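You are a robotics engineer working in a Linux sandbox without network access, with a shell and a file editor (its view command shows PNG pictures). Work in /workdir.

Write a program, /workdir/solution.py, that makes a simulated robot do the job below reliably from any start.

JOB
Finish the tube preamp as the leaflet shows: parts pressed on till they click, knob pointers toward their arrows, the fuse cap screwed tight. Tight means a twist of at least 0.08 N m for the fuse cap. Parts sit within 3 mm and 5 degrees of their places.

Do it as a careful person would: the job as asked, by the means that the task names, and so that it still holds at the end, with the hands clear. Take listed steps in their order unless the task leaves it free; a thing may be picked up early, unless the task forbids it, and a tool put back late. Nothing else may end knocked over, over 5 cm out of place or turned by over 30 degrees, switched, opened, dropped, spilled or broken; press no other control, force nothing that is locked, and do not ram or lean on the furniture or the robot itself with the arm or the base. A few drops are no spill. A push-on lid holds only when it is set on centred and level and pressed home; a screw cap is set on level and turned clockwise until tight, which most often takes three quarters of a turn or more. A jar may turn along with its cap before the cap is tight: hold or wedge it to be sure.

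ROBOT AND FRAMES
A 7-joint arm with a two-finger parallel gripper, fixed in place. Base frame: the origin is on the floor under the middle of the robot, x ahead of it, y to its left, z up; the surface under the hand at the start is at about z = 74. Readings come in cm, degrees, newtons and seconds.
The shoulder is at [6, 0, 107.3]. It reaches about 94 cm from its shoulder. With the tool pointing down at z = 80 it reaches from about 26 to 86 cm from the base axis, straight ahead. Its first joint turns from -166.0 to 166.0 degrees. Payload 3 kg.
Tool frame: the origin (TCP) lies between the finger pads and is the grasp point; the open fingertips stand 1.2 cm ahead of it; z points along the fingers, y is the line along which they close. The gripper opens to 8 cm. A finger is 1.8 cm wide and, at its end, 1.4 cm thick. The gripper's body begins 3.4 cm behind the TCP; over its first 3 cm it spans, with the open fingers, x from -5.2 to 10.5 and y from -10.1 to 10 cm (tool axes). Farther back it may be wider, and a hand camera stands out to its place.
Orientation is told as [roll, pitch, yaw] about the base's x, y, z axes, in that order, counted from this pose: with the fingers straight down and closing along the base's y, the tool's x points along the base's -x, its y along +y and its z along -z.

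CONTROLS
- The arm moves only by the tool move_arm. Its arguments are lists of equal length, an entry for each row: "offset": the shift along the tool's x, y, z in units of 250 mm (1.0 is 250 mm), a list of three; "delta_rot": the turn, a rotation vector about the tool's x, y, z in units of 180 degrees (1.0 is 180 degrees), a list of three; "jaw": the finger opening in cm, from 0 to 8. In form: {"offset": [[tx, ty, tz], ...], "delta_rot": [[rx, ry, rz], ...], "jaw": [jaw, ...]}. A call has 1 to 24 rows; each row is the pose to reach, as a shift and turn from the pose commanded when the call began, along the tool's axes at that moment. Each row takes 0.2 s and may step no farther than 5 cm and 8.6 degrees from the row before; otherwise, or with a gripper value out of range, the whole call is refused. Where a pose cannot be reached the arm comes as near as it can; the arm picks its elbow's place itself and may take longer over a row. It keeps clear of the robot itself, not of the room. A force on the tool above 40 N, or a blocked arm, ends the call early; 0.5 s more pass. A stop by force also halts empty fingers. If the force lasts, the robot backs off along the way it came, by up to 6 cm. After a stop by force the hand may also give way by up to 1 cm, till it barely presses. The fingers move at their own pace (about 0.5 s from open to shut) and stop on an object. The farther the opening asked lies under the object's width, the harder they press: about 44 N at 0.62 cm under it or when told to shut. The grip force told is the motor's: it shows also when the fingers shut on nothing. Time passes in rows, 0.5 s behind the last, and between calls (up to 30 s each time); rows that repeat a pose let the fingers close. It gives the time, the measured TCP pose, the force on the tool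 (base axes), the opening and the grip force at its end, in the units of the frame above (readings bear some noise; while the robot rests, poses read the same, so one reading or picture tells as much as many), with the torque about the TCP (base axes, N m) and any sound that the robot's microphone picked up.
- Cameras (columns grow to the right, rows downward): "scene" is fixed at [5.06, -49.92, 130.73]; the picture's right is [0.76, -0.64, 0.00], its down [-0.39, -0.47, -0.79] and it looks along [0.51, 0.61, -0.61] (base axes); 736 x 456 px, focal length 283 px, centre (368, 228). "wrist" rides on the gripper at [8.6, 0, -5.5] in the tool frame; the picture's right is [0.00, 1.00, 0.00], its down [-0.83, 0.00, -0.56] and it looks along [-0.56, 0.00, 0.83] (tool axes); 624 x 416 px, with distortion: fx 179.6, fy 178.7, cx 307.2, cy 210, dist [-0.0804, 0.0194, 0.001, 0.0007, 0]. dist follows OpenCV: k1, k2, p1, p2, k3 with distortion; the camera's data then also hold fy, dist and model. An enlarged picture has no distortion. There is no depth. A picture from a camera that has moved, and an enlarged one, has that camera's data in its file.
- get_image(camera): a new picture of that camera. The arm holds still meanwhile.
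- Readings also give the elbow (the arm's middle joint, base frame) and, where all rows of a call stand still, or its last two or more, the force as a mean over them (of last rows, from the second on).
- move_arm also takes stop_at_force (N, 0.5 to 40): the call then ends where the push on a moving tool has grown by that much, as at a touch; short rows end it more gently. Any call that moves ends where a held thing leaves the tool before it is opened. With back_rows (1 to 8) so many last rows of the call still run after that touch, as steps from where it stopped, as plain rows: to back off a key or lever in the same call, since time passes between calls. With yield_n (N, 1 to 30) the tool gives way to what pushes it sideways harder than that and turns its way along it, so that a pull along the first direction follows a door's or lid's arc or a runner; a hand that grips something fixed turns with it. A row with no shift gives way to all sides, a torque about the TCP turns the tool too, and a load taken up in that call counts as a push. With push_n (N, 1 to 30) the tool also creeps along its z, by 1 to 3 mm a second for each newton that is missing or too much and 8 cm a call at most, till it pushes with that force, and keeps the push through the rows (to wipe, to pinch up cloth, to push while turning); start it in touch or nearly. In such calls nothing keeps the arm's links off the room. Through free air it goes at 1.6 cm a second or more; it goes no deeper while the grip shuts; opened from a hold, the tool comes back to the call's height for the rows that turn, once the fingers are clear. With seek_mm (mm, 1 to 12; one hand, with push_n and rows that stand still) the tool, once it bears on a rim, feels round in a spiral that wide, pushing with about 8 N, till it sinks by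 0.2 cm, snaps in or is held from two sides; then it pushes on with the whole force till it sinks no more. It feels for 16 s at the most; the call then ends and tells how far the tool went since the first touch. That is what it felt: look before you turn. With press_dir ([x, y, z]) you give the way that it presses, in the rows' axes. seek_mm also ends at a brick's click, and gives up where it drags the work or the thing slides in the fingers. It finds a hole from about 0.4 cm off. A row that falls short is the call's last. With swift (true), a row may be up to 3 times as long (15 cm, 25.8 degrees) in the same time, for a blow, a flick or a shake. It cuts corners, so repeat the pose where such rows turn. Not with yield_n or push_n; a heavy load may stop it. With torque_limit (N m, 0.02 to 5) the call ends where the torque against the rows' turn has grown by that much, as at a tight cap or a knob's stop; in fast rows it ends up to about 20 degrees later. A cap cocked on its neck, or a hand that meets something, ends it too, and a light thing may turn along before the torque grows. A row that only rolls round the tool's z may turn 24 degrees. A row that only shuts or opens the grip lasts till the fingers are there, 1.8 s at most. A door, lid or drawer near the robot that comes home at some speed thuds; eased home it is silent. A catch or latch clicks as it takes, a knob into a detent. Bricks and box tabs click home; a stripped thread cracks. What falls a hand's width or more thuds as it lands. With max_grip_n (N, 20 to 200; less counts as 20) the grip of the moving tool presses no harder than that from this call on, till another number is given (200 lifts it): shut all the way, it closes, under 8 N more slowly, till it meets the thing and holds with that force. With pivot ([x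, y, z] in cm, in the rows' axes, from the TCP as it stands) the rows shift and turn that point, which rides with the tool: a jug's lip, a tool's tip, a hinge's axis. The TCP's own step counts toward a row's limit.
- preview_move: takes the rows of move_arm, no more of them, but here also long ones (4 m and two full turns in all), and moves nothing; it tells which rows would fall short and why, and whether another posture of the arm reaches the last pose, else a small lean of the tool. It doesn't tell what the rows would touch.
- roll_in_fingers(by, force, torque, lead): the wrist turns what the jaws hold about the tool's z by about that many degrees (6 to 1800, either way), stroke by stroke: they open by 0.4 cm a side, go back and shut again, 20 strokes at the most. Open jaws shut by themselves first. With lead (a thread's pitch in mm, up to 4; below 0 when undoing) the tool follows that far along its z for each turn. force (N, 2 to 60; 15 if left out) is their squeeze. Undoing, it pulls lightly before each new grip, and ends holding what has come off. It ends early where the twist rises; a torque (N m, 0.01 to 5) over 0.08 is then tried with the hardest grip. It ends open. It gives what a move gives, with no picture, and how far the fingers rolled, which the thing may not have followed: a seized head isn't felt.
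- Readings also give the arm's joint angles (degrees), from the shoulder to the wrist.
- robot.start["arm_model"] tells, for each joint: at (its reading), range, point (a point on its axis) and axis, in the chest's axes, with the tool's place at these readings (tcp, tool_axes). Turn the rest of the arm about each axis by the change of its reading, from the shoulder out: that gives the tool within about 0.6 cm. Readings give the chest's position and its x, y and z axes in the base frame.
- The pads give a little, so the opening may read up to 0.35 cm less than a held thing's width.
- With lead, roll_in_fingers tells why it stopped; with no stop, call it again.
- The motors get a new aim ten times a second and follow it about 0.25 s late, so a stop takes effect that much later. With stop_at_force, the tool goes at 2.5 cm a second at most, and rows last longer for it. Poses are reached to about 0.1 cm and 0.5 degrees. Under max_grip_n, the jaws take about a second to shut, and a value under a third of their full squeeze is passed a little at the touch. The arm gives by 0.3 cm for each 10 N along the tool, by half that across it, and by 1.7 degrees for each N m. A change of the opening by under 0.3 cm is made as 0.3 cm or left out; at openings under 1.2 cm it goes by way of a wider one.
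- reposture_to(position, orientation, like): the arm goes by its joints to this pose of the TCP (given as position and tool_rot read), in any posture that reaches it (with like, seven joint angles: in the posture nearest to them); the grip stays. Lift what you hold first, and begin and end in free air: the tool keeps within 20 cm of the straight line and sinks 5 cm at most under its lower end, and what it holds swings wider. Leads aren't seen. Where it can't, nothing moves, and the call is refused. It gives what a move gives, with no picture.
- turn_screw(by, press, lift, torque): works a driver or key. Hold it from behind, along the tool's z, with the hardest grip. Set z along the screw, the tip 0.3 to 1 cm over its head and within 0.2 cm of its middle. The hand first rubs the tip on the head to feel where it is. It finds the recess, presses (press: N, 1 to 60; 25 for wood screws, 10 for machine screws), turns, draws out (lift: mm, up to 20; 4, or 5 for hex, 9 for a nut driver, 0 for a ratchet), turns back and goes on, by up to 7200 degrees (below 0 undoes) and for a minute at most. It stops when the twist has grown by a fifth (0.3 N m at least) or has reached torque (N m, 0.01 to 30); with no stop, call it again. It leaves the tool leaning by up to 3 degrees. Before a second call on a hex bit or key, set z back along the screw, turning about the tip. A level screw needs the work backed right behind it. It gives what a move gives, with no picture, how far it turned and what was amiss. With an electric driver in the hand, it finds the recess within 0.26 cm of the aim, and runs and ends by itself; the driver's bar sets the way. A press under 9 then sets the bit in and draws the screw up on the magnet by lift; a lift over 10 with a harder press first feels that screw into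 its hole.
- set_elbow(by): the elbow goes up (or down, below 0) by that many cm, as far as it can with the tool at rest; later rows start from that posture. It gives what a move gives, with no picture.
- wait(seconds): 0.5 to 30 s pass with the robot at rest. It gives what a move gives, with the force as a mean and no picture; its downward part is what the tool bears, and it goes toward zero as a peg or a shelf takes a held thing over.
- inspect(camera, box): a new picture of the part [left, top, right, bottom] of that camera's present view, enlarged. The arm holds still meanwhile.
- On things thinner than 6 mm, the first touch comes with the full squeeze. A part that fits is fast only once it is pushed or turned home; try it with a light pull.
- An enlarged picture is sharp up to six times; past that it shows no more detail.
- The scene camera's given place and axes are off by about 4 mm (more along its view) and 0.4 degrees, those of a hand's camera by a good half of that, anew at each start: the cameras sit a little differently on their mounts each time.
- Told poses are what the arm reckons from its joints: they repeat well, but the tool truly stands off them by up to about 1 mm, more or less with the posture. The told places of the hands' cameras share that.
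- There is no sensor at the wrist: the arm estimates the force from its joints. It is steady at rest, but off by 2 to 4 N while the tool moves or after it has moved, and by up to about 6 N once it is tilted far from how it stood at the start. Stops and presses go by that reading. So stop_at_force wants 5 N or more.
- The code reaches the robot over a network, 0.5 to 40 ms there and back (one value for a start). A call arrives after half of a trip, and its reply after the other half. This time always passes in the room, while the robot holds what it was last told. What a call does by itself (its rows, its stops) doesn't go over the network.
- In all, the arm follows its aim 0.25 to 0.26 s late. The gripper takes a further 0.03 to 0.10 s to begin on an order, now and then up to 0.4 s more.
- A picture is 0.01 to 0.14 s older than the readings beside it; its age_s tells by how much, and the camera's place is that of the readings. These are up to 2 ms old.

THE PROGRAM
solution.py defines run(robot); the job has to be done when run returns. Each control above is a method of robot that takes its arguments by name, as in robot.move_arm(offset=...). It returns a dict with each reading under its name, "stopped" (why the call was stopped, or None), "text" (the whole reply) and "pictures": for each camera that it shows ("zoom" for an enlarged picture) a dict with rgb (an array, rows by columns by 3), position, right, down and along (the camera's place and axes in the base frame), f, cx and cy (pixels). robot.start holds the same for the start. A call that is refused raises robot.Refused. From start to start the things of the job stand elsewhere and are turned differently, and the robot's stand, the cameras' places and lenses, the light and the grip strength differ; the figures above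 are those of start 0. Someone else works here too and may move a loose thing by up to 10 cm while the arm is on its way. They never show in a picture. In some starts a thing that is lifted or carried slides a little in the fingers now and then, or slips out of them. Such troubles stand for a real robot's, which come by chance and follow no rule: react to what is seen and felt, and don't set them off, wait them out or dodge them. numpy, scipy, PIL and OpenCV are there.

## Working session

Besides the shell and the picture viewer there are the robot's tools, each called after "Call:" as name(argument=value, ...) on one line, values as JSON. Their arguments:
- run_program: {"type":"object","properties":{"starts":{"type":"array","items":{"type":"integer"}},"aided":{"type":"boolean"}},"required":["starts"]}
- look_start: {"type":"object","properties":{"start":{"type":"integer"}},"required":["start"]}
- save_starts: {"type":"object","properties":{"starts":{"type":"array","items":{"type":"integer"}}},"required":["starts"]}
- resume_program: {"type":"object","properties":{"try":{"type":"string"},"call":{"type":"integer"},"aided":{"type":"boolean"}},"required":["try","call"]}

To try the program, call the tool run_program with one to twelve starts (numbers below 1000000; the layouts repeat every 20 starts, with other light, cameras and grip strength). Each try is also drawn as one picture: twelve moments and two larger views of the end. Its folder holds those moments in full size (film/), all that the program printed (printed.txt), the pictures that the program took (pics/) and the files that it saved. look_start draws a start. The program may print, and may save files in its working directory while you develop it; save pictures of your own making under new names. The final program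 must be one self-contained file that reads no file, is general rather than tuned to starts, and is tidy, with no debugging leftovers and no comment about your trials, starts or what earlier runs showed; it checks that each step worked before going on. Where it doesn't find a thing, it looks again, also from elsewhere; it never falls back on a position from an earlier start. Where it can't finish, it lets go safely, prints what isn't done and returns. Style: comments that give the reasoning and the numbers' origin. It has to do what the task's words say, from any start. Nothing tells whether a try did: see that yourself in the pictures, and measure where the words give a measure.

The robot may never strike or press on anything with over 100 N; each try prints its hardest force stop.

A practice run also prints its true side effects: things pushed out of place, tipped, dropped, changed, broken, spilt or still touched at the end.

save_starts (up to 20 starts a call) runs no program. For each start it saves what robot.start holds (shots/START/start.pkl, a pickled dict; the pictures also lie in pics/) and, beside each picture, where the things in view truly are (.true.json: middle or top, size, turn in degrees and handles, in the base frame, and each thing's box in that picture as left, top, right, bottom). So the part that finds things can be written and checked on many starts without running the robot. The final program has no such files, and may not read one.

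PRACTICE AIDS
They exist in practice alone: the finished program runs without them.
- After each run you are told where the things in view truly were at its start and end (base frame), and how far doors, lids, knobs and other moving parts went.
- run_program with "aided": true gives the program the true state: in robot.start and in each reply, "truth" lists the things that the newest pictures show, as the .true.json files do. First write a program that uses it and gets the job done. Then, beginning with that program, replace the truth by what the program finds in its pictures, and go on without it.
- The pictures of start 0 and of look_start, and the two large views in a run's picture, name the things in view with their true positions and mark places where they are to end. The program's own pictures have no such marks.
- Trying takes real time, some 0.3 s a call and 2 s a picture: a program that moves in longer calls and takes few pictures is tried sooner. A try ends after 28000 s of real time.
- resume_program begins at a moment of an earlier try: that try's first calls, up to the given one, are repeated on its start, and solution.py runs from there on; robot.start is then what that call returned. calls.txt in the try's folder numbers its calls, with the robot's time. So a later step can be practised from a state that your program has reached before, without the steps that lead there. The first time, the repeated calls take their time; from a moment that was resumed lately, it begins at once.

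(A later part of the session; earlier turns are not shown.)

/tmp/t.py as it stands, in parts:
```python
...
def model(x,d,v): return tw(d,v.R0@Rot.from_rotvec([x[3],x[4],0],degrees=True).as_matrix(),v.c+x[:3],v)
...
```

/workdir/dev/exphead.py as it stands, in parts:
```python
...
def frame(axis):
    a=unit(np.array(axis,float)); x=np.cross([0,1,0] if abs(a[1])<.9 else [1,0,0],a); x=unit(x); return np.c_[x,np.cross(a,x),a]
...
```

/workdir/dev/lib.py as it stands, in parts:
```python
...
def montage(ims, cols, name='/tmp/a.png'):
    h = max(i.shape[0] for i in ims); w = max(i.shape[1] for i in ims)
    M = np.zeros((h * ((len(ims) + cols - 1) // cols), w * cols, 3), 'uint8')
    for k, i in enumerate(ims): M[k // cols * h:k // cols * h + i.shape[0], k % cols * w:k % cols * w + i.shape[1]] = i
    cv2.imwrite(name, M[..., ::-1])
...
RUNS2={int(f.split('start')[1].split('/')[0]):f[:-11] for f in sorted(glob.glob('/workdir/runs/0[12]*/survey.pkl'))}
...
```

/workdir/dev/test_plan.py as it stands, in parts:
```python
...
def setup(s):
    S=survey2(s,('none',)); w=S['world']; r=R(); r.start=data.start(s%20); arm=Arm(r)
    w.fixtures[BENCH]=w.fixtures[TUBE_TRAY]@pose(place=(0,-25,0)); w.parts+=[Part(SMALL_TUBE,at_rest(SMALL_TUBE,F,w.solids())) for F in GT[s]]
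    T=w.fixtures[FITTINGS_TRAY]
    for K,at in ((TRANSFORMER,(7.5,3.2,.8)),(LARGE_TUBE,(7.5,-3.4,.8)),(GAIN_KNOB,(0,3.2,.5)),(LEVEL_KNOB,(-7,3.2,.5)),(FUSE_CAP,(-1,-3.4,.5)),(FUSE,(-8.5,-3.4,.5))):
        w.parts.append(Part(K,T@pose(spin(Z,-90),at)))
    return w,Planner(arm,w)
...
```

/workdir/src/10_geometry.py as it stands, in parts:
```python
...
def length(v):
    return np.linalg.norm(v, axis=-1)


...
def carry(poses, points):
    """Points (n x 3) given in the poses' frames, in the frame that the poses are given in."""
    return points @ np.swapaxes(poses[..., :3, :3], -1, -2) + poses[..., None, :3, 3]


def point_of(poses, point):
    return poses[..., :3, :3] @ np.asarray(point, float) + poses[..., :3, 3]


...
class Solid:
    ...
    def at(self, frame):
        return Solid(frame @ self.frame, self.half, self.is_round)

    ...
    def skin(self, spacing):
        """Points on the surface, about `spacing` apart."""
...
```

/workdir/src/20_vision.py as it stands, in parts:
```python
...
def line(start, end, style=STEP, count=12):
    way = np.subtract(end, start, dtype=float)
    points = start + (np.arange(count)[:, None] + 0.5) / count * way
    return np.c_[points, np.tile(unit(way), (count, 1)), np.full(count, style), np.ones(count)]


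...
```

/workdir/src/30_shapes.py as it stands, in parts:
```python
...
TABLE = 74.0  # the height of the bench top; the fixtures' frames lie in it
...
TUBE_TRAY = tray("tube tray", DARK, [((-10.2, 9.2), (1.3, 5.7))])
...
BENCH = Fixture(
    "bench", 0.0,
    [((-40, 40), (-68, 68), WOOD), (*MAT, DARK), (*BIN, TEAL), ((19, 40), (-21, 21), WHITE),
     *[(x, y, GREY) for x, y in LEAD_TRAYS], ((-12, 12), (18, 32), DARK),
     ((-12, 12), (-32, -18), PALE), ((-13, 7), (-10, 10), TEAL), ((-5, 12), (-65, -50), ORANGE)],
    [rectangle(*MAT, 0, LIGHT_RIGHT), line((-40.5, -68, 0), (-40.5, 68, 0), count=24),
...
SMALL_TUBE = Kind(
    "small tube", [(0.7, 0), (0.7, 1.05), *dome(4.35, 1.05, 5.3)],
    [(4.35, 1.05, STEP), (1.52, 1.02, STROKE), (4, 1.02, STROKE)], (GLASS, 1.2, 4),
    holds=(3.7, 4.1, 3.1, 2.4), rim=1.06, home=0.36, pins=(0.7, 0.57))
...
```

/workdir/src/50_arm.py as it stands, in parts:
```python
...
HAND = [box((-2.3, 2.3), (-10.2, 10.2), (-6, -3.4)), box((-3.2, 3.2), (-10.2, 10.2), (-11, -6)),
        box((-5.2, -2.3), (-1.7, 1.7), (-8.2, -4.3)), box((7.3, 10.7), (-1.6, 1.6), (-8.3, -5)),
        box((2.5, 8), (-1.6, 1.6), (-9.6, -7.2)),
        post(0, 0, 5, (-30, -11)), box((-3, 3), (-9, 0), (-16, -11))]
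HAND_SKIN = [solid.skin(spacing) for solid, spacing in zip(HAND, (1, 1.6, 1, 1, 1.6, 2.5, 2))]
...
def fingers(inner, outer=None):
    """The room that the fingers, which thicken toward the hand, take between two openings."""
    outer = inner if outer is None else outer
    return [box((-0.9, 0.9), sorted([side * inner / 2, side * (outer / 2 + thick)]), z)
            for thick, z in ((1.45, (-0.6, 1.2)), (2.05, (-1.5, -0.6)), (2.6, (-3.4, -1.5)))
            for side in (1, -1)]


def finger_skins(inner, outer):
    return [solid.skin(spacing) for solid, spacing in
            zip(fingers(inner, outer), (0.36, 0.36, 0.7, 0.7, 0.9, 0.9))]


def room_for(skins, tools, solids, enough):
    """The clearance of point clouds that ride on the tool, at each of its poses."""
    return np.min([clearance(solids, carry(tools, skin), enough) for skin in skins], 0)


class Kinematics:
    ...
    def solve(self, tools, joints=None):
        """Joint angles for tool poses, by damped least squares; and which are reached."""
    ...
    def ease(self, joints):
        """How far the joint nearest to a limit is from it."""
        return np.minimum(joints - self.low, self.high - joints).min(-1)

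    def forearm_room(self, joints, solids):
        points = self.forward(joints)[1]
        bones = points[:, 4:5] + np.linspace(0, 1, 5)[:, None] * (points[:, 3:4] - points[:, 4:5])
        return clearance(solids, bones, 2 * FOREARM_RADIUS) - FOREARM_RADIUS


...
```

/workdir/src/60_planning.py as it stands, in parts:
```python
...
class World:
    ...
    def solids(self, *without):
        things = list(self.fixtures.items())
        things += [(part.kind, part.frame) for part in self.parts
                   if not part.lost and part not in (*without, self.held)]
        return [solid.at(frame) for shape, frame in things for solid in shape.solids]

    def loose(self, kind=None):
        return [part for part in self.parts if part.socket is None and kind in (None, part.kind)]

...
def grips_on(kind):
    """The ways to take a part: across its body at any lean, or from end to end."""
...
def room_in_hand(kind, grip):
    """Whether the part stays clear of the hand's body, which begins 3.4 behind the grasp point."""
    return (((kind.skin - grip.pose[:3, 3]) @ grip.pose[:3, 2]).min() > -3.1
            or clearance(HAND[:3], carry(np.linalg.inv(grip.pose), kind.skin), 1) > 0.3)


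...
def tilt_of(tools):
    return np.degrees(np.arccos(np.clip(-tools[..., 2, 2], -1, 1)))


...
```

```bash
cd /workdir && cat src/50_arm.py src/60_planning.py src/70_looking.py
```

```text
# ---------------------------------------------------------------------------------------------
# The robot
# ---------------------------------------------------------------------------------------------

class Trouble(Exception):
    """A step went wrong in a way that another attempt may mend."""


OPEN = 8.0
FORCE_STEP = 10  # a touch; the force reading wanders by up to 4 N either way while moving

# The hand in the tool frame: its body, a box on one side, the camera and its bracket on the
# other, then the wrist with its handle.
HAND = [box((-2.3, 2.3), (-10.2, 10.2), (-6, -3.4)), box((-3.2, 3.2), (-10.2, 10.2), (-11, -6)),
        box((-5.2, -2.3), (-1.7, 1.7), (-8.2, -4.3)), box((7.3, 10.7), (-1.6, 1.6), (-8.3, -5)),
        box((2.5, 8), (-1.6, 1.6), (-9.6, -7.2)),
        post(0, 0, 5, (-30, -11)), box((-3, 3), (-9, 0), (-16, -11))]
HAND_SKIN = [solid.skin(spacing) for solid, spacing in zip(HAND, (1, 1.6, 1, 1, 1.6, 2.5, 2))]
FOREARM_RADIUS = 8


def fingers(inner, outer=None):
    """The room that the fingers, which thicken toward the hand, take between two openings."""
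    outer = inner if outer is None else outer
    return [box((-0.9, 0.9), sorted([side * inner / 2, side * (outer / 2 + thick)]), z)
            for thick, z in ((1.45, (-0.6, 1.2)), (2.05, (-1.5, -0.6)), (2.6, (-3.4, -1.5)))
            for side in (1, -1)]


def finger_skins(inner, outer):
    return [solid.skin(spacing) for solid, spacing in
            zip(fingers(inner, outer), (0.36, 0.36, 0.7, 0.7, 0.9, 0.9))]


def room_for(skins, tools, solids, enough):
    """The clearance of point clouds that ride on the tool, at each of its poses."""
    return np.min([clearance(solids, carry(tools, skin), enough) for skin in skins], 0)


class Kinematics:
    """The arm's model, to tell ahead which poses it reaches and by which way."""

    def __init__(self, start):
        model = start["arm_model"]
        chest = pose(np.transpose(start["chest axes"]), start["chest position"])
        self.zero = np.array(model["at"], float)
        self.low, self.high = np.array(model["range"], float).T + [[4], [-4]]
        self.low[3] = 36  # straighter than this, the elbow no longer adds to the reach
        self.points = carry(chest, np.array(model["point"]))
        self.axes = unit(np.array(model["axis"]) @ chest[:3, :3].T)
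        tool_axes = Rotation.from_matrix(np.transpose(model["tool_axes"])).as_matrix()
        self.tool = chest @ pose(tool_axes, model["tcp"])
        self.shoulder = self.points[0]

    def forward(self, joints):
        """For rows of joint angles: the tool's poses, and each joint's place and axis."""
        chain, points, axes = pose(), [], []
        for point, axis, angle in zip(self.points, self.axes, (joints - self.zero).T):
            rotation = spin(axis, angle)
            chain = chain @ pose(rotation, point - rotation @ point)
            points.append(point_of(chain, point))
            axes.append(chain[:, :3, :3] @ axis)
        return chain @ self.tool, np.stack(points, 1), np.stack(axes, 1)

    def bearing(self, places):
        return np.degrees(np.arctan2(*(places - self.shoulder).T[1::-1]))

    def solve(self, tools, joints=None):
        """Joint angles for tool poses, by damped least squares; and which are reached."""
        if joints is None:  # the elbow up, the arm toward the goal, the hand turned to suit
            joints = np.tile([0.0, 20, 0, 110, 0, 50, 0], (len(tools), 1))
            yaw = np.degrees(np.arctan2(-tools[:, 1, 0] - tools[:, 0, 1],
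                                        tools[:, 1, 1] - tools[:, 0, 0]))
            middle = (self.low[6] + self.high[6]) / 2
            joints[:, 0] = self.bearing(tools[:, :3, 3])
            joints[:, 6] = middle + wrap(joints[:, 0] - yaw - middle)
        joints = np.clip(np.broadcast_to(joints, (len(tools), 7)), self.low, self.high)
        lever = 20  # cm of shift that count as much as a radian
        for _ in range(40):
            now, points, axes = self.forward(joints)
            turn = Rotation.from_matrix(tools[:, :3, :3] @ now[:, :3, :3].transpose(0, 2, 1))
            error = np.c_[tools[:, :3, 3] - now[:, :3, 3], lever * turn.as_rotvec()]
            if length(error).max() < 0.01:
                break
            effect = np.dstack([np.cross(axes, now[:, None, :3, 3] - points), lever * axes])
            for _ in range(2):  # the second time without the joints that ran into a limit
                damped = effect.transpose(0, 2, 1) @ effect + np.eye(6)
                step = np.degrees(effect @ np.linalg.solve(damped, error[..., None]))[..., 0]
                effect[np.where(step < 0, joints <= self.low, joints >= self.high)] = 0
            step /= np.maximum(1, np.abs(step).max(1, keepdims=True) / 15)
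            joints = np.clip(joints + step, self.low, self.high)
        return joints, length(error) < 0.05

    def ease(self, joints):
        """How far the joint nearest to a limit is from it."""
        return np.minimum(joints - self.low, self.high - joints).min(-1)

    def forearm_room(self, joints, solids):
        points = self.forward(joints)[1]
        bones = points[:, 4:5] + np.linspace(0, 1, 5)[:, None] * (points[:, 3:4] - points[:, 4:5])
        return clearance(solids, bones, 2 * FOREARM_RADIUS) - FOREARM_RADIUS


def straight_line(start, end, step, turn_step=6):
    """Poses from one pose (left out) to another, no farther apart than the steps."""
    way, turn = end[:3, 3] - start[:3, 3], turn_between(start, end)
    count = int(max(length(way) / step, length(turn) / turn_step)) + 1
    share = np.arange(1, count + 1) / count
    return pose(start[:3, :3] @ spin(turn, share), start[:3, 3] + share[:, None] * way)


class Arm:
    """The robot's controls in terms of poses, and its latest readings."""

    def __init__(self, robot):
        self.robot = robot
        self.model = Kinematics(robot.start)
        self.sounds = []
        self.note(robot.start)
        self.jaw = OPEN
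        self.mount, self.light = np.zeros(6), np.ones(3)
        self.optics = robot.start["pictures"]["wrist"]
        axes = np.transpose([self.optics[name] for name in ("right", "down", "along")])
        self.lens = np.linalg.inv(self.tool) @ pose(axes, self.optics["position"])

    def note(self, reply):
        rotation = Rotation.from_euler("xyz", reply["tool_rot"], degrees=True).as_matrix()
        self.tool = pose(rotation @ DOWN, reply["position"])
        self.joints = np.array(reply["joint angles"], float)
        self.width, self.stopped = reply["gripper_width"], reply["stopped"]
        self.force = np.array(reply.get("mean force", reply["force"]))
        self.sounds.append(str(reply.get("heard", "")))

    def heard(self, sound, since):
        return any(sound in sounds for sounds in self.sounds[since:])

    def rows(self, tools):
        """Tool poses as the rows of a call.

        They are told from the measured pose, while the arm counts them from the commanded one,
        so each call also takes out the error that the one before has left.
        """
        offsets = (tools[:, :3, 3] - self.tool[:3, 3]) @ self.tool[:3, :3]
        return dict(offset=(offsets / 25).tolist(), jaw=[float(self.jaw)] * len(tools),
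                    delta_rot=(turn_between(self.tool, tools) / 180).tolist())

    def follow(self, tools, **options):
        """Runs through tool poses; returns False where a call was stopped."""
        # 20 rows of 7 degrees stay under the half turn that a rotation vector can tell.
        for rows in np.array_split(tools, -(-len(tools) // 20)):
            self.note(self.robot.move_arm(**self.rows(rows), **options))
            if self.stopped:
                return False
        return True

    def move(self, goal, step=1.5, **options):
        return self.follow(straight_line(self.tool, goal, step), **options)

    def stay(self, rows, **options):
        self.follow(np.tile(self.tool, (rows, 1, 1)), **options)

    def set_jaw(self, opening, **options):
        self.jaw = opening
        self.stay(3, **options)

    def misses(self, goal, distance, angle):
        return (length(goal[:3, 3] - self.tool[:3, 3]) > distance
                or length(turn_between(self.tool, goal)) > angle)

    def settle(self, goal):
        """Moves to a pose and trims away what the joints' friction leaves, about 0.1 cm."""
        for _ in range(4):
            if not self.move(goal) or not self.misses(goal, 0.06, 0.4):
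                return

    def feel_to(self, goal):
        """Moves slowly, ready to stop at a touch; returns whether it got there."""
        for _ in range(2):  # a stop that the noise has caused does not come twice in a row
            if self.move(goal, 0.5, stop_at_force=FORCE_STEP):
                break
        return not self.misses(goal, 0.3, 2)

    def reposture(self, goal, joints):
        angles = Rotation.from_matrix(goal[:3, :3] @ DOWN).as_euler("xyz", degrees=True)
        self.note(self.robot.reposture_to(position=goal[:3, 3].tolist(),
                                          orientation=angles.tolist(), like=joints.tolist()))

    def look(self, point, radius):
        """An enlarged wrist picture of what lies within `radius` of a point."""
        optics = self.optics
        height, width = optics["rgb"].shape[:2]
        seen = point_of(np.linalg.inv(self.tool @ self.lens), point)
        depth = max(seen[2], 1)
        spread = (seen[:2] ** 2).sum() / depth ** 2
        bent = seen[:2] / depth * (1 + optics["dist"][0] * spread + optics["dist"][1] * spread ** 2)
        # Enlarging more than six times shows no more.
        half = np.clip(optics["f"] * radius / depth, height / 12, height / 2)
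        half = half * np.array([width / height, 1])
        middle = np.clip(optics["f"] * bent + (optics["cx"], optics["cy"]),
                         half, (width, height) - half)
        corners = np.rint(np.r_[middle - half, middle + half]).astype(int)
        reply = self.robot.inspect(camera="wrist", box=corners.tolist())
        hand = [solid.at(self.tool) for solid in fingers(self.width) + HAND[:1]]
        return View(reply["pictures"]["zoom"], self.mount, hand, self.light)
# ---------------------------------------------------------------------------------------------
# Planning
# ---------------------------------------------------------------------------------------------

@dataclass(eq=False)
class Part:
    kind: Kind
    frame: np.ndarray  # where it was last seen
    lost: bool = False  # no longer there
    socket: tuple = None  # where it is installed

    @property
    def middle(self):
        return point_of(self.frame, self.kind.middle)

    @property
    def upright(self):
        return self.frame[2, 2] > 0.98


class World:
    """Where the fixtures and the parts are, and what the hand holds."""

    def __init__(self):
        self.fixtures, self.parts = {}, []
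        self.held, self.in_hand = None, None  # a part, and its pose in the tool frame

    def solids(self, *without):
        things = list(self.fixtures.items())
        things += [(part.kind, part.frame) for part in self.parts
                   if not part.lost and part not in (*without, self.held)]
        return [solid.at(frame) for shape, frame in things for solid in shape.solids]

    def loose(self, kind=None):
        return [part for part in self.parts if part.socket is None and kind in (None, part.kind)]

    def seat(self, socket, height):
        """The pose of a part whose foot is that high over the deck, at a socket."""
        return self.fixtures[CHASSIS] @ pose(place=(*socket, DECK + height))


TRAVEL_ROOM = 2.5  # kept from everything while the arm moves fast
FINGER_ROOM, HAND_ROOM = 0.1, 0.5  # the least that is kept at a grip; fits are good to about 0.1
HOVER = 7.0  # the hand comes down on a part, or with one, from this far above
MOST_TILT = 76  # beyond this, the wrist dips too far below the fingertips


@dataclass
class Grip:
    pose: np.ndarray  # the tool in the part's frame
    width: float  # of the part between the fingers
    opening: float
    lean: float  # between the fingers and the part's axis; 0 is from its top
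    merit: float
    family: tuple  # alike for grips that differ only by a turn about the part's axis


@dataclass
class Move:
    """How to take a part, and the pose that it is to be brought to."""
    part: Part
    grip: Grip
    goal: np.ndarray
    merit: float


def grips_on(kind):
    """The ways to take a part: across its body at any lean, or from end to end."""
    turns = spin(Z, np.arange(0, 360, 15))
    leans = np.array([10, 20, 30, 42, 52, 62, 70, 80, 90, 105, 120, 138])
    # The fingertips stand 1.2 ahead of the grasp point, so a lying part is taken short of it.
    shorts = sorted({0.15, 0.4, 0.6, 0.8, max(0.8, 1.3 - kind.radius)})
    ways = [(spin(Y, lean), hold, 2 * kind.radius_at(min(kind.holds) - 0.2), short, -0.25 * rank)
            for rank, hold in enumerate(kind.holds) for lean in np.r_[0, leans, -leans]
            for short in (shorts if abs(lean) > 30 else [0])]
    ways += [(spin(X, side), kind.height / 2, kind.height, short, -1.0)
             for side in (90, -90) for short in shorts if kind.height < OPEN - 1.4]
    grips = []
    for index, (rotation, hold, width, short, merit) in enumerate(ways):
        tool = pose(rotation @ DOWN, hold * Z + short * rotation @ Z)
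        lean = np.degrees(np.arccos(rotation[2, 2]))
        for gap in (1.4, 0.6):
            opening = max(width, 2 * kind.radius) + gap
            grips += [Grip(turned, width, opening, lean, merit - short / 2 + gap / 2, (index, gap))
                      for turned in pose(turns) @ tool]
    return grips


def room_in_hand(kind, grip):
    """Whether the part stays clear of the hand's body, which begins 3.4 behind the grasp point."""
    return (((kind.skin - grip.pose[:3, 3]) @ grip.pose[:3, 2]).min() > -3.1
            or clearance(HAND[:3], carry(np.linalg.inv(grip.pose), kind.skin), 1) > 0.3)


def way_out(tools):
    """As nearly up as the tool can go without its fingers moving toward the part."""
    closing = tools[..., :3, 1]
    return unit(Z - closing[..., 2:] * closing)


def tilt_of(tools):
    return np.degrees(np.arccos(np.clip(-tools[..., 2, 2], -1, 1)))


class Planner:
    def __init__(self, arm, world):
        self.arm, self.model, self.world = arm, arm.model, world

    def riders(self):
        """Point clouds of all that moves with the tool."""
        skins = HAND_SKIN + [np.vstack([solid.skin(1) for solid in fingers(self.arm.width)])]
        if self.world.held:
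            skins.append(carry(self.world.in_hand, self.world.held.kind.skin))
        return skins

    def route(self, goal, joints):
        """Up, across and down to a pose, as low as is clear; or None.

        The way across is straight in the joints, so that the wrist turns the way it can.
        """
        start, solids, riders = self.arm.tool, self.world.solids(), self.riders()
        for rise in (0, 3, 6, 10, 15, 21):
            ends = np.array([start, goal])
            ends[:, 2, 3] = height = ends[:, 2, 3].max() + rise
            (first, last), _ = self.model.solve(ends, np.array([self.arm.joints, joints]))
            for count in range(1, 200):
                angles = first + np.linspace(0, 1, count + 1)[:, None] * (last - first)
                across = self.model.forward(angles)[0]
                across[:, 2, 3] = np.maximum(across[:, 2, 3], height)
                if (length(np.diff(across[:, :3, 3], axis=0)).max() < 4
                        and length(turn_between(across[:-1], across[1:])).max() < 7):
                    break
            across[-1] = ends[1]
            if (room_for(riders, across, solids, TRAVEL_ROOM).min() >= TRAVEL_ROOM
                    and self.model.forearm_room(angles, solids).min() > 0):
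                return ends[0], across[1:], last
        return None

    def viewpoints(self, points, distance, count, without=None, avoid=()):
        """Tool poses, with their joints, that show the points from `count` different sides."""
        target, solids = points.mean(0), self.world.solids()
        # The camera sees from 12 degrees before the tool's z to the fingers, at 55 behind it.
        margin = np.degrees(np.arctan(length(points - target).max() / distance))
        sights = np.linspace(min(margin - 8, 22), max(50 - margin, 22), 3)
        tilt, yaw, sight, away = grid((0, 15, 30), np.arange(0, 360, 30), sights,
                                      distance * np.array([1, 1.3])).T
        rotations = spin(Z, self.model.bearing(target)) @ spin(Y, -tilt) @ spin(Z, yaw) @ DOWN
        ways = (rotations @ spin(Y, -sight))[:, :, 2]
        eyes = target - away[:, None] * ways
        tools = pose(rotations, eyes - rotations @ self.arm.lens[:3, 3])
        joints, good = self.model.solve(tools)
        good &= room_for(self.riders(), tools, solids, 2) >= 2
        good &= (self.model.ease(joints) > 2) & (ways[:, 2] < -0.6)
        hidden = np.zeros((len(eyes), len(points)), bool)
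        for solid in self.world.solids(without):
            hidden |= solid.hides(np.tile(points, (len(eyes), 1)),
                                  np.repeat(eyes, len(points), 0)).reshape(hidden.shape)
        merit = (-3 * hidden.mean(1) - 2 * ways[:, 2] - away / distance - tilt / 200
                 - np.abs(joints - self.arm.joints).max(1) / 900)
        chosen, taken = [], [unit(target - eye) for eye in avoid]
        while len(chosen) < count and good.any():
            # Two lines of sight tell the depth well from about 40 degrees apart.
            apart = np.min([np.full(len(ways), 0.7)] + [length(ways - way) for way in taken], 0)
            best = np.argmax(np.where(good, merit + 2 * apart, -np.inf))
            chosen.append((tools[best], joints[best]))
            taken.append(ways[best])
            good[best] = False
        return sorted(chosen, key=lambda view: abs(view[1][6] - self.arm.joints[6]))

    def judge(self, tools, grip, solids):
        """The merit of tool poses for closing or opening a grip; -inf where that can't be done."""
        merit = np.full(len(tools), -np.inf)
        left = np.flatnonzero(tilt_of(tools) < MOST_TILT)
        for skins, least, enough in ((finger_skins(grip.width, grip.opening), FINGER_ROOM, 0.7),
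                                     (HAND_SKIN, HAND_ROOM, 2)):
            for up in (0, 4, 0.6):  # the last tells the room beside the fingers, not under them
                raised = shifted(tools[left], up * way_out(tools[left]))
                room = room_for(skins, raised, solids, enough)
                left, room = left[room >= least], room[room >= least]
            merit[left] = np.maximum(merit[left], 0) + 1.5 * room / enough
        good = np.zeros(len(tools), bool)
        if len(left):
            joints, reached = self.model.solve(tools[left])
            ease = self.model.ease(joints)
            good[left] = reached & (ease > 1) & (self.model.forearm_room(joints, solids) > 0)
            merit[left] += np.minimum(ease, 30) / 40 - tilt_of(tools[left]) / 100
        return np.where(good, merit, -np.inf)

    def free_places(self, part):
        """Places on the mat with room around them, at a handy distance from the shoulder."""
        bench = self.world.fixtures[BENCH]
        places = carry(bench, grid(*[np.arange(low + 4, high - 3, 2.5) for low, high in MAT], [0]))
        room = clearance(self.world.solids(part)[1:], places[:, None] + Z, 9)  # not the bench top
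        away = length((places - self.model.shoulder)[:, :2])
        chosen = []
        for index in np.argsort(np.abs(away - 50) / 10 - room):
            if room[index] > 4.5 and all(length(places[index] - other) > 6 for other in chosen):
                chosen.append(places[index])
        return np.array(chosen[:12]).reshape(-1, 3)

    def rests(self, part, grip, upright):
        """Poses of a held part that stands, or lies, at the free places."""
        rotation = DOWN @ grip.pose[:3, :3].T  # under a tool that points straight down
        axis = rotation[:, 2]
        if upright:
            rotation = swing(axis, Z) @ rotation
        elif grip.lean > 20:
            # A part that tapers lies with its thin end down by as much.
            rotation = swing(axis, unit(unit(axis * (1, 1, 0)) - part.kind.taper * Z)) @ rotation
        else:
            return np.zeros((0, 4, 4))
        places = self.free_places(part) - Z * (part.kind.skin @ rotation[2]).min()
        turned = spin(Z, np.arange(0, 360, 20)) @ rotation
        return pose(turned, places[:, None]).reshape(-1, 4, 4)

    def seats(self, part, socket):
        """Poses of a part at home in a socket; a knob's pointer has to face the back."""
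        turns = spin(Z, [0] if part.kind.pointer else np.arange(0, 360, 10))
        return self.world.seat(socket, part.kind.home) @ pose(turns)

    def best_goal(self, part, grip, goals):
        if len(goals) == 0:
            return Move(part, grip, None, -np.inf)
        merits = self.judge(goals @ grip.pose, grip, self.world.solids(part))
        return Move(part, grip, goals[merits.argmax()], merits.max())

    def takings(self, part, ignored=()):
        """The grips that can be had on a part where it is, with their merits; the best first."""
        solids = [solid for solid in self.world.solids(part, *ignored)
                  if solid.distance(part.middle) < 50]
        grips, batches, found = grips_on(part.kind), {}, []
        for grip in grips:
            if room_in_hand(part.kind, grip):
                batches.setdefault((grip.width, grip.opening), []).append(grip)
        for batch in batches.values():
            merits = self.judge(part.frame @ [grip.pose for grip in batch], batch[0], solids)
            found += [(merit + grip.merit, grip) for merit, grip in zip(merits, batch)
                      if merit > -np.inf]
        return sorted(found, key=lambda taking: -taking[0])

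    def best_move(self, part, takings, goals_for):
        """The best pair of a grip and a goal, or None. The tighter of the two ends counts most."""
        moves, placings = [], {}
        for merit, grip in takings:
            key = id(grip) if part.kind.pointer else grip.family
            if key in placings or len(moves) == 12:
                continue
            placings[key] = move = self.best_goal(part, grip, goals_for(grip))
            if move.merit > -np.inf:
                moves.append(Move(part, grip, move.goal, merit + move.merit))
        return max(moves, key=lambda move: move.merit, default=None)
# ---------------------------------------------------------------------------------------------
# Getting about and looking
# ---------------------------------------------------------------------------------------------

class GiveUp(Exception):
    """The job cannot be finished."""


FLAT = np.array([1, 1, 1e-3, 1e-3, 1e-3, 3])  # the spread of a thing that only slides and turns


class Scout:
    """Moves the hand about the bench and keeps the world in step with what the camera sees."""

    def __init__(self, robot):
        self.arm, self.world = Arm(robot), World()
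        self.planner = Planner(self.arm, self.world)

    def travel(self, goal, joints=None):
        arm = self.arm
        if joints is None:
            joints = arm.model.solve(goal[None])[0][0]
        route = self.planner.route(goal, joints)
        if route is None:
            raise Trouble("there is no clear way for the hand")
        top, across, last = route
        if arm.misses(top, 0.3, 2):
            arm.move(top, 2.5)
        arm.follow(across)
        if arm.misses(across[-1], 1, 3):
            print("SHORT", arm.stopped, arm.joints, last)
        arm.move(goal, 2.5)

    def views_of(self, points, distance, count, targets, without=None, avoid=()):
        """Pictures of the targets (point, radius) from each of `count` sides of the points."""
        views = []
        for tool, joints in self.planner.viewpoints(points, distance, count, without, avoid):
            self.travel(tool, joints)
            self.arm.stay(1)  # the picture may be 0.14 s old, so the arm has to be at rest
            views += [self.arm.look(*target) for target in targets]
        if not views:
            raise Trouble("the camera cannot be brought to look there")
        return views

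    def scan(self, centre, span, count=3, avoid=()):
        """Pictures that cover the bench within `span` of a point, at 0.07 cm a pixel or finer."""
        centre = np.r_[centre[:2], TABLE + 1]
        tiles = int(np.ceil(span / 15))
        ticks = (np.arange(tiles) - (tiles - 1) / 2) * 2 * span / tiles * 0.85
        targets = [(centre + offset, span / tiles * 1.1) for offset in grid(ticks, ticks, [0])]
        rim = centre + 0.8 * span * spin(Z, np.arange(0, 360, 30)) @ X
        return self.views_of(rim, 20 + 0.6 * span, count, targets, avoid=avoid)

    def place_fixture(self, fixture, views, guess, span, step, yaws, least):
        """Matches and fits a fixture near a guess; returns whether it was found."""
        frame, likeness = match_fixture(fixture, views, guess, span, step, yaws)
        frame, share = fit(fixture, frame, views, FLAT, (0.5, 0.35, 0.25, 0.15, 0.1, 0.07))
        if likeness > least:
            self.world.fixtures[fixture] = frame
        return likeness > least

    def find_bench(self):
        """From the scene camera; failing that, from a sweep of the wrist camera as well."""
        arm = self.arm
        views = [View(arm.robot.start["pictures"]["scene"], np.zeros(6))]
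        for turn in (0, 35, -70, None):
            frame, likeness = match_fixture(BENCH, views, pose(place=(40, 0, TABLE)), 70, 2,
                                            range(0, 360, 5))
            if likeness > 0.42:
                self.world.fixtures[BENCH] = frame
                # Till they are measured, the taller things are kept clear of where they belong.
                self.world.fixtures[LEAFLET] = frame @ pose(place=(15, 0, 0))
                return
            if turn is None:
                raise GiveUp("the bench is not in sight")
            arm.move(pose(spin(Z, turn)) @ arm.tool, 3)
            views.append(arm.look(point_of(arm.tool @ arm.lens, 30 * Z), 99))

    def measure_light(self, views):
        """The light's tint, from the bare wood in front of the leaflet and beside the mat."""
        wood = np.vstack([grid(np.arange(3, 15), np.arange(-40, 40, 2), [0.2]),
                          grid(np.arange(-30, 0, 2), [-22, -20, -18, 34, 36, 38], [0.2])])
        wood, solids = carry(self.world.fixtures[BENCH], wood), self.world.solids()
        tones = [view.sample(view.project(wood))[view.shows(wood, solids)] for view in views]
        self.arm.light[:] = np.median(np.vstack(tones), 0) / WOOD
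```

```bash
cd /workdir && cat dev/lib.py dev/test_plan.py dev/run_survey.py dev/build.py dev/test_pin.py dev/test_scan.py; cat /tmp/t8.py
```

```text
import glob, sys, pickle, time
sys.path.insert(0,'/workdir/dev')
for _f in sorted(glob.glob('/workdir/src/*.py')): exec(compile(open(_f).read(),_f,'exec'))
import data
np.set_printoptions(precision=2,suppress=True,linewidth=160)
def draw(view, c, gain=0.7, scale=1, im=None, colour=(255,0,0)):
    if im is None: im = cv2.resize((255 * np.clip(view.tone,0,1) ** (2*gain)).astype('uint8'), None, fx=scale, fy=scale, interpolation=cv2.INTER_CUBIC)
    for (u, v), row in zip(view.project(c[:, :3]), c):
        if abs(u)+abs(v)<5000: cv2.circle(im, (int(16 * ((u + .5) * scale - .5)), int(16 * ((v + .5) * scale - .5))), 14, colour if row[6] != 2 else (0, 255, 255), -1, cv2.LINE_AA, 4)
    return im
def montage(ims, cols, name='/tmp/a.png'):
    h = max(i.shape[0] for i in ims); w = max(i.shape[1] for i in ims)
    M = np.zeros((h * ((len(ims) + cols - 1) // cols), w * cols, 3), 'uint8')
    for k, i in enumerate(ims): M[k // cols * h:k // cols * h + i.shape[0], k % cols * w:k % cols * w + i.shape[1]] = i
    cv2.imwrite(name, M[..., ::-1])
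def show(t): return (255*np.clip(t,0,1)**1.4).astype('uint8')
MOUNTS=pickle.load(open('/workdir/dev/mounts.pkl','rb'))
def mount_of(s):
    m=np.array(MOUNTS[s][3:9]); m[2]-=.047; return m
FIX=pickle.load(open('/workdir/dev/fixtures.pkl','rb'))
TUBES=pickle.load(open('/workdir/dev/tubes.pkl','rb'))
def fixture_solids(s): return [o.at(FIX[s][fx.name]) for fx in (BENCH,CHASSIS,TUBE_TRAY,FITTINGS_TRAY,LEAFLET) for o in fx.solids]
def light_of(s,V,solids):
    P=carry(FIX[s]['bench'],grid(np.arange(-38,15,2),np.arange(-45,44,2),[0.01]))
    L=carry(np.linalg.inv(FIX[s]['bench']),P); P=P[~((L[:,0]<3)&(L[:,1]>-16)&(L[:,1]<32))]
    return np.median(np.vstack([v.sample(v.project(P[v.shows(P+Z*.2,solids)])) for v in V]),0)/WOOD
RUNS2={int(f.split('start')[1].split('/')[0]):f[:-11] for f in sorted(glob.glob('/workdir/runs/0[12]*/survey.pkl'))}
def survey2(s, tags=None):
    d=RUNS2[s]; S=pickle.load(open(d+'/survey.pkl','rb'))
    fs=[f for f in sorted(glob.glob(d+'/pics/*.png')) if '/000_' not in f]; assert len(fs)==len(S['saved'])
    S['views']={}
    for f,(tag,tool,width,point) in zip(fs,S['saved']):
        if tags and not tag.startswith(tags): continue
        v=View(data.load_pic(f),S['mount'],[o.at(tool) for o in fingers(width)+HAND[:1]],S['light']); v.point=point; v.file=f
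        S['views'].setdefault(tag,[]).append(v)
    w=S['world']=World()
    for fx in (BENCH,CHASSIS,TUBE_TRAY,FITTINGS_TRAY,LEAFLET): w.fixtures[fx]=S['fixtures'][fx.name]
    for x in (-7.5, -.5, 6.5): w.parts.append(Part(SHIELD, w.fixtures[TUBE_TRAY] @ pose(place=(x, -3.2, .5))))
    return S
exec(open('/workdir/dev/lib.py').read())
import multiprocessing as mp
GT=pickle.load(open('/workdir/dev/gt2.pkl','rb'))
class R: pass
def setup(s):
    S=survey2(s,('none',)); w=S['world']; r=R(); r.start=data.start(s%20); arm=Arm(r)
    w.fixtures[BENCH]=w.fixtures[TUBE_TRAY]@pose(place=(0,-25,0)); w.parts+=[Part(SMALL_TUBE,at_rest(SMALL_TUBE,F,w.solids())) for F in GT[s]]
    T=w.fixtures[FITTINGS_TRAY]
    for K,at in ((TRANSFORMER,(7.5,3.2,.8)),(LARGE_TUBE,(7.5,-3.4,.8)),(GAIN_KNOB,(0,3.2,.5)),(LEVEL_KNOB,(-7,3.2,.5)),(FUSE_CAP,(-1,-3.4,.5)),(FUSE,(-8.5,-3.4,.5))):
        w.parts.append(Part(K,T@pose(spin(Z,-90),at)))
    return w,Planner(arm,w)
def desc(P,m):
    if m is None: return '-'
    g=m.grip; t=m.part.frame@g.pose; sol=P.world.solids(m.part)
    return '%s%.0f tilt%.0f gap%.1f f%.2f h%.1f m%.1f'%('E' if g.width>4 else 'S',g.lean,tilt_of(t),g.family[1],room_for(finger_skins(g.width,g.opening),shifted(t,.6*way_out(t))[None],sol,1)[0],room_for(HAND_SKIN,t[None],sol,2)[0],m.merit)
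def job(s):
    w,P=setup(s); out=[]; t=time.time()
    for p in w.loose(SMALL_TUBE):
        if p.upright: out.append('upright'); continue
        T=P.takings(p)
        m=P.best_move(p,T,lambda g:P.rests(p,g,True)); o='stand '+desc(P,m)
        if m is None or m.merit<5.5:
            o+=' ; lay '+desc(P,P.best_move(p,T,lambda g:P.rests(p,g,False)))
            T=P.takings(p,[q for q in w.parts if q is not p]); o+=' ; alone %d/%d'%(sum(g.lean<75 for _,g in T),len(T))
        out.append(o)
    return s,out,time.time()-t
if __name__=='__main__':
  with mp.Pool(2) as pl:
    for s,o,t in pl.imap(job,[int(a) for a in sys.argv[1:]] or list(RUNS2)): print(s,'%.0fs'%t,'\n   '.join(['']+o))
import pickle, time
SAVED = []
_look = Arm.look
TAG = ['']
def look(self, point, radius):
    v = _look(self, point, radius); SAVED.append((TAG[0], self.tool.copy(), self.width, np.array(point))); return v
Arm.look = look
def run(robot):
    np.set_printoptions(precision=2, suppress=True)
    TRUTH = list(robot.start['truth']); _insp = robot.inspect
    def insp(**kw):
        r = _insp(**kw); TRUTH.extend(t for t in r.get('truth', []) if not any(u['name']==t['name'] and length(np.subtract(u['centre'],t['centre']))<.5 for u in TRUTH)); return r
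    robot.inspect = insp
    s = Scout(robot); w = s.world; arm = s.arm
    s.find_bench(); B = w.fixtures[BENCH]
    TAG[0] = 'over'; V = []
    for y in (-22, 22):
        pts = carry(B, grid((-20, 15), (y - 18, y + 18), [1]))
        V += s.views_of(pts, 40, 1, [(point_of(B, (-3, y + dy, 1)), 24) for dy in (-10, 10)])
    s.place_fixture(BENCH, V, B, 4, .7, range(-6, 7), .3); B = w.fixtures[BENCH]
    for fx,at,span,step,yaws in [(CHASSIS,(0,0,0),25,.7,range(0,360,5)),(TUBE_TRAY,(0,25,0),15,.5,range(-30,31,3)),(FITTINGS_TRAY,(0,-25,0),15,.5,range(-30,31,3)),(LEAFLET,(19,0,0),6,.3,range(-10,11))]:
        s.place_fixture(fx, V, B @ pose(place=at), span, step, yaws, .2)
    s.measure_light(V)
    TAG[0] = 'chassis'; C = w.fixtures[CHASSIS]
    V = s.views_of(carry(C, grid((-10, 10), (-6, 6), [DECK + 2])), 21, 4, [(point_of(C, DECK * Z), 12)])
    C, sc = fit(CHASSIS, C, V, FLAT, (.3, .3, .2, .2, .1, .1, .05, .03), [o.at(C) for o in CHASSIS.solids[1:2]], calibrate=True); w.fixtures[CHASSIS] = C
    TAG[0] = 'fittings'; s.scan(w.fixtures[FITTINGS_TRAY][:3, 3], 14, 2)
    TAG[0] = 'scan'; V = s.scan(w.fixtures[TUBE_TRAY][:3, 3], 25)
    s.place_fixture(TUBE_TRAY, V, w.fixtures[TUBE_TRAY], 2, .3, range(-2, 3), .2)
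    for x in (-7.5, -.5, 6.5): w.parts.append(Part(SHIELD, w.fixtures[TUBE_TRAY] @ pose(place=(x, -3.2, .5))))
    found = spot_parts(SMALL_TUBE, V, w.fixtures[TUBE_TRAY][:3, 3], 26, w.solids(), 8)
    mids = [np.array(t['centre']) for t in TRUTH if t['name'] == 'small tube']
    false = [point_of(F, SMALL_TUBE.middle) for F, sc in found if min(length(point_of(F, SMALL_TUBE.middle) - m) for m in mids) > 2.5][:2]
    for k, m in enumerate(mids + false):
        TAG[0] = ('tube' if k < len(mids) else 'false') + str(k)
        try: s.views_of(m + grid((-1.5, 1.5), (-1.5, 1.5), [.8]), 17, 2, [(m, 5)])
        except Trouble as e: print(e)
    pickle.dump(dict(saved=SAVED, truth=TRUTH, mount=arm.mount, light=arm.light, fixtures={k.name: v for k, v in w.fixtures.items()}), open('survey.pkl', 'wb'))
import glob, sys
src='\n\n'.join(open(f).read().rstrip('\n')+'\n' for f in sorted(glob.glob('/workdir/src/*.py')))
for extra in sys.argv[1:]: src+='\n\n'+open(extra).read()
open('/workdir/solution.py','w').write(src)
print(src.count('\n'),'lines')
exec(open('/workdir/dev/lib.py').read())
import multiprocessing as mp
cv2.setNumThreads(1)
K=SMALL_TUBE; GT=pickle.load(open('/workdir/dev/gt2.pkl','rb'))
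def stripes(F,V):
    out=[]
    for v in V:
        mid=point_of(F,K.middle); ax=F[:3,2]; sight=unit(v.eye-mid); ac=unit(np.cross(ax,sight)); e=[]
        for h0,h1 in ((.1,.6),(4.6,5.1)):
            g=grid(np.arange(-.7,.7,.03),np.linspace(h0,h1,8)); P=F[:3,3]+g[:,1:]*ax+g[:,:1]*ac
            t=v.sample(v.project(P)).mean(1).reshape(-1,8); d=t[4:]-2*t[2:-2]+t[:-4]
            e.append(np.abs(d).mean())
        out.append(np.log(e[0]/e[1]))
    return np.mean(out)
def job(s):
    S=survey2(s,('tube','false')); w=S['world']; sol=w.solids(); rng=np.random.default_rng(s); out=[]
    for tag,V in S['views'].items():
        t=time.time(); F,sh=pin_down(K,V,V[0].point+rng.uniform(-1,1,3),2.5,sol)
        if F is None: out.append('%s none'%tag); continue
        m=point_of(F,K.middle); d=[length(point_of(G,K.middle)-m) for G in GT[s]]; k=int(np.argmin(d)); a=np.degrees(np.arccos(np.clip(F[:3,2]@GT[s][k][:3,2],-1,1)))
        out.append('%s %.2f t%.2f s%.1f'%(tag[0],sh,tint_of(K,F,V,sol),stripes(F,V))+(' d%.1f a%.0f'%(d[k],a) if tag[0]=='t' and (d[k]>.15 or a>3) or tag[0]=='f' and d[k]<2.5 else ''))
    return s,out,time.time()-t
with mp.Pool(2) as p:
    for s,o,t in p.imap(job,list(RUNS2)): print(s,' | '.join(o),'%.1fs'%t)
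exec(open('/workdir/dev/lib.py').read())
import multiprocessing as mp
cv2.setNumThreads(1)
K=SMALL_TUBE; GT=pickle.load(open('/workdir/dev/gt2.pkl','rb'))
def job(s):
    S=survey2(s,('scan',)); w=S['world']; sol=w.solids(); V=S['views']['scan']; t=time.time()
    found=spot_parts(K,V,w.fixtures[TUBE_TRAY][:3,3],26,sol,80,1.5); t1=time.time()-t
    out=[]
    for F,sc in found:
        m=point_of(F,K.middle); d=[length(point_of(G,K.middle)-m) for G in GT[s]]; k=int(np.argmin(d))
        if all(length(m-o[3])>1.8 for o in out): out.append((sc,d[k],F[:3,2]@GT[s][k][:3,2],m))
    return s,out,t1
with mp.Pool(2) as p:
  for s,out,t1 in p.imap(job,list(RUNS2)):
    print(s,'%.0fs'%t1,' '.join(('[%.2f d%.1f a%.1f]'%o[:3] if o[1]<2 else '%.2f'%o[0]) for o in out[:8]))
exec(open('/workdir/dev/test_plan.py').read().split("if __name__")[0])
for s,k in ((1,0),(1,1),(1,2),(31,0),(31,1),(31,2)):
    w,P=setup(s); p=w.loose(SMALL_TUBE)[k]; sol=w.solids(p); print(s,k,p.middle,p.frame[:3,2],length((p.middle-P.model.shoulder)[:2]))
    G=[g for g in grips_on(p.kind) if abs(g.lean-62)<1 and g.family[1]==.6 and room_in_hand(p.kind,g)]; T=p.frame@[g.pose for g in G]
    i=np.flatnonzero(tilt_of(T)<55); T=T[i]
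    f=room_for(finger_skins(G[0].width,G[0].opening),T,sol,1); h=room_for(HAND_SKIN,T,sol,2); q,ok=P.model.solve(T); e=P.model.ease(q); fa=P.model.forearm_room(q,sol)
    print(len(G),len(T),'f',np.sort(f)[-3:],(f>.1).sum(),'h',(h>.5).sum(),'ik',ok.sum(),(ok&(e>1)).sum(),'fa',(fa>0).sum())
```

```bash
cd /workdir && cat > /tmp/t9.py <<'EOF'
exec(open('/workdir/dev/test_plan.py').read().split("if __name__")[0])
for s,k in ((22,0),(28,1),(35,0),(35,1),(35,2),(1,0)):
    w,P=setup(s); p=w.loose(SMALL_TUBE)[k]; sol=w.solids(p); print(s,k,p.middle,p.frame[:3,2],length((p.middle-P.model.shoulder)[:2]))
    for lean in (62,90):
        G=[g for g in grips_on(p.kind) if abs(g.lean-lean)<1 and g.family[1]==.6 and g.width<3]; n0=len(G); G=[g for g in G if room_in_hand(p.kind,g)]; T=p.frame@[g.pose for g in G]
        i=np.flatnonzero(tilt_of(T)<55); T=T[i]
        f=room_for(finger_skins(G[0].width,G[0].opening),T,sol,1); h=room_for(HAND_SKIN,T,sol,2); q,ok=P.model.solve(T); e=P.model.ease(q); fa=P.model.forearm_room(q,sol)
        print('  ',lean,n0,len(G),len(T),'f',np.sort(f)[-3:],(f>.1).sum(),'h',(h>.5).sum(),'ik',ok.sum(),(ok&(e>1)).sum(),'fa',(fa>0).sum(), 'all',((f>.1)&(h>.5)&ok&(e>1)&(fa>0)).sum())
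EOF
python3 /tmp/t9.py
```

```text
22 0 [59.1  27.79 75.07] [-0.86  0.51  0.01] 59.959733971353295
   62 768 768 224 f [0.31 0.32 0.32] 16 h 0 ik 160 160 fa 160 all 0
   90 768 768 224 f [0.59 0.68 0.68] 24 h 0 ik 224 224 fa 192 all 0
28 1 [38.1  67.83 75.05] [0.64 0.77 0.  ] 75.0423577564357
   62 768 768 224 f [0.28 0.28 0.28] 16 h 0 ik 0 0 fa 224 all 0
   90 768 768 224 f [0.65 0.66 0.66] 24 h 0 ik 184 172 fa 224 all 0
35 0 [79.51 24.01 75.08] [ 0.92 -0.4  -0.01] 77.32964686725165
   62 768 768 224 f [-1.15 -1.   -1.  ] 0 h 0 ik 8 8 fa 204 all 0
   90 768 768 224 f [-0.99 -0.87 -0.87] 0 h 0 ik 128 128 fa 192 all 0
35 1 [78.86 27.17 75.06] [-0.95 -0.31  0.  ] 77.75700944871589
   62 768 768 224 f [-0.83 -0.76 -0.76] 0 h 0 ik 224 192 fa 192 all 0
   90 768 768 224 f [-0.69 -0.69 -0.69] 0 h 0 ik 192 184 fa 224 all 0
35 2 [67.16 23.24 74.94] [-0.97  0.24  0.01] 65.42064435159635
   62 768 768 224 f [-1.05 -0.98 -0.98] 0 h 6 ik 192 178 fa 224 all 0
   90 768 768 224 f [-0.99 -0.9  -0.9 ] 0 h 0 ik 224 208 fa 224 all 0
1 0 [12.59 56.07 75.05] [ 0.46 -0.89  0.  ] 56.457967149649335
   62 768 768 224 f [0.27 0.27 0.27] 8 h 52 ik 160 80 fa 224 all 4
   90 768 768 224 f [0.65 0.65 0.65] 24 h 64 ik 224 165 fa 224 all 15
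```

```bash
cd /workdir && cat > dev/plot.py <<'EOF'
def plan_image(w, centre, span=32, px=7, tools=(), title=''):
    im=np.full((int(2*span*px),)*2+(3,),255,'uint8'); B=np.linalg.inv(w.fixtures[BENCH]); c=point_of(B,centre)
    def uv(P): Q=carry(B,P); return np.c_[(c[1]+span-Q[:,1])*px,(c[0]+span-Q[:,0])*px].astype(np.int32)
    sol=sorted([o for o in w.solids() if o.half.max()<39],key=lambda o:o.skin(50)[:,2].max())
    for o in sol:
        P=o.skin(max(.5,o.half.max()/3)); h=P[:,2].max()-TABLE; col=cv2.applyColorMap(np.uint8([[min(255,h*25)]]),cv2.COLORMAP_TURBO)[0,0][::-1]
        cv2.fillConvexPoly(im,cv2.convexHull(uv(P)),tuple(map(int,col)))
    for p in w.parts:
        if not p.upright:
            a=uv(carry(p.frame,np.array([p.kind.middle,p.kind.height*Z]))); cv2.line(im,tuple(map(int,a[0])),tuple(map(int,a[1])),(255,0,255),2)
    for t,width in tools:
        for o in fingers(width)[:2]+HAND[:1]+HAND[3:4]: cv2.polylines(im,[cv2.convexHull(uv(o.at(t).skin(50)))],True,(0,0,0),1)
    cv2.putText(im,title,(5,15),0,.5,(0,0,0),1)
    return im
EOF
cat > /tmp/t10.py <<'EOF'
exec(open('/workdir/dev/test_plan.py').read().split("if __name__")[0]); exec(open('/workdir/dev/plot.py').read())
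ims=[]
for s in RUNS2:
    w,P=setup(s); ims.append(plan_image(w,w.fixtures[TUBE_TRAY][:3,3],26,6,title=str(s)))
montage(ims,6)
EOF
python3 /tmp/t10.py
```

```text
(no output)
```

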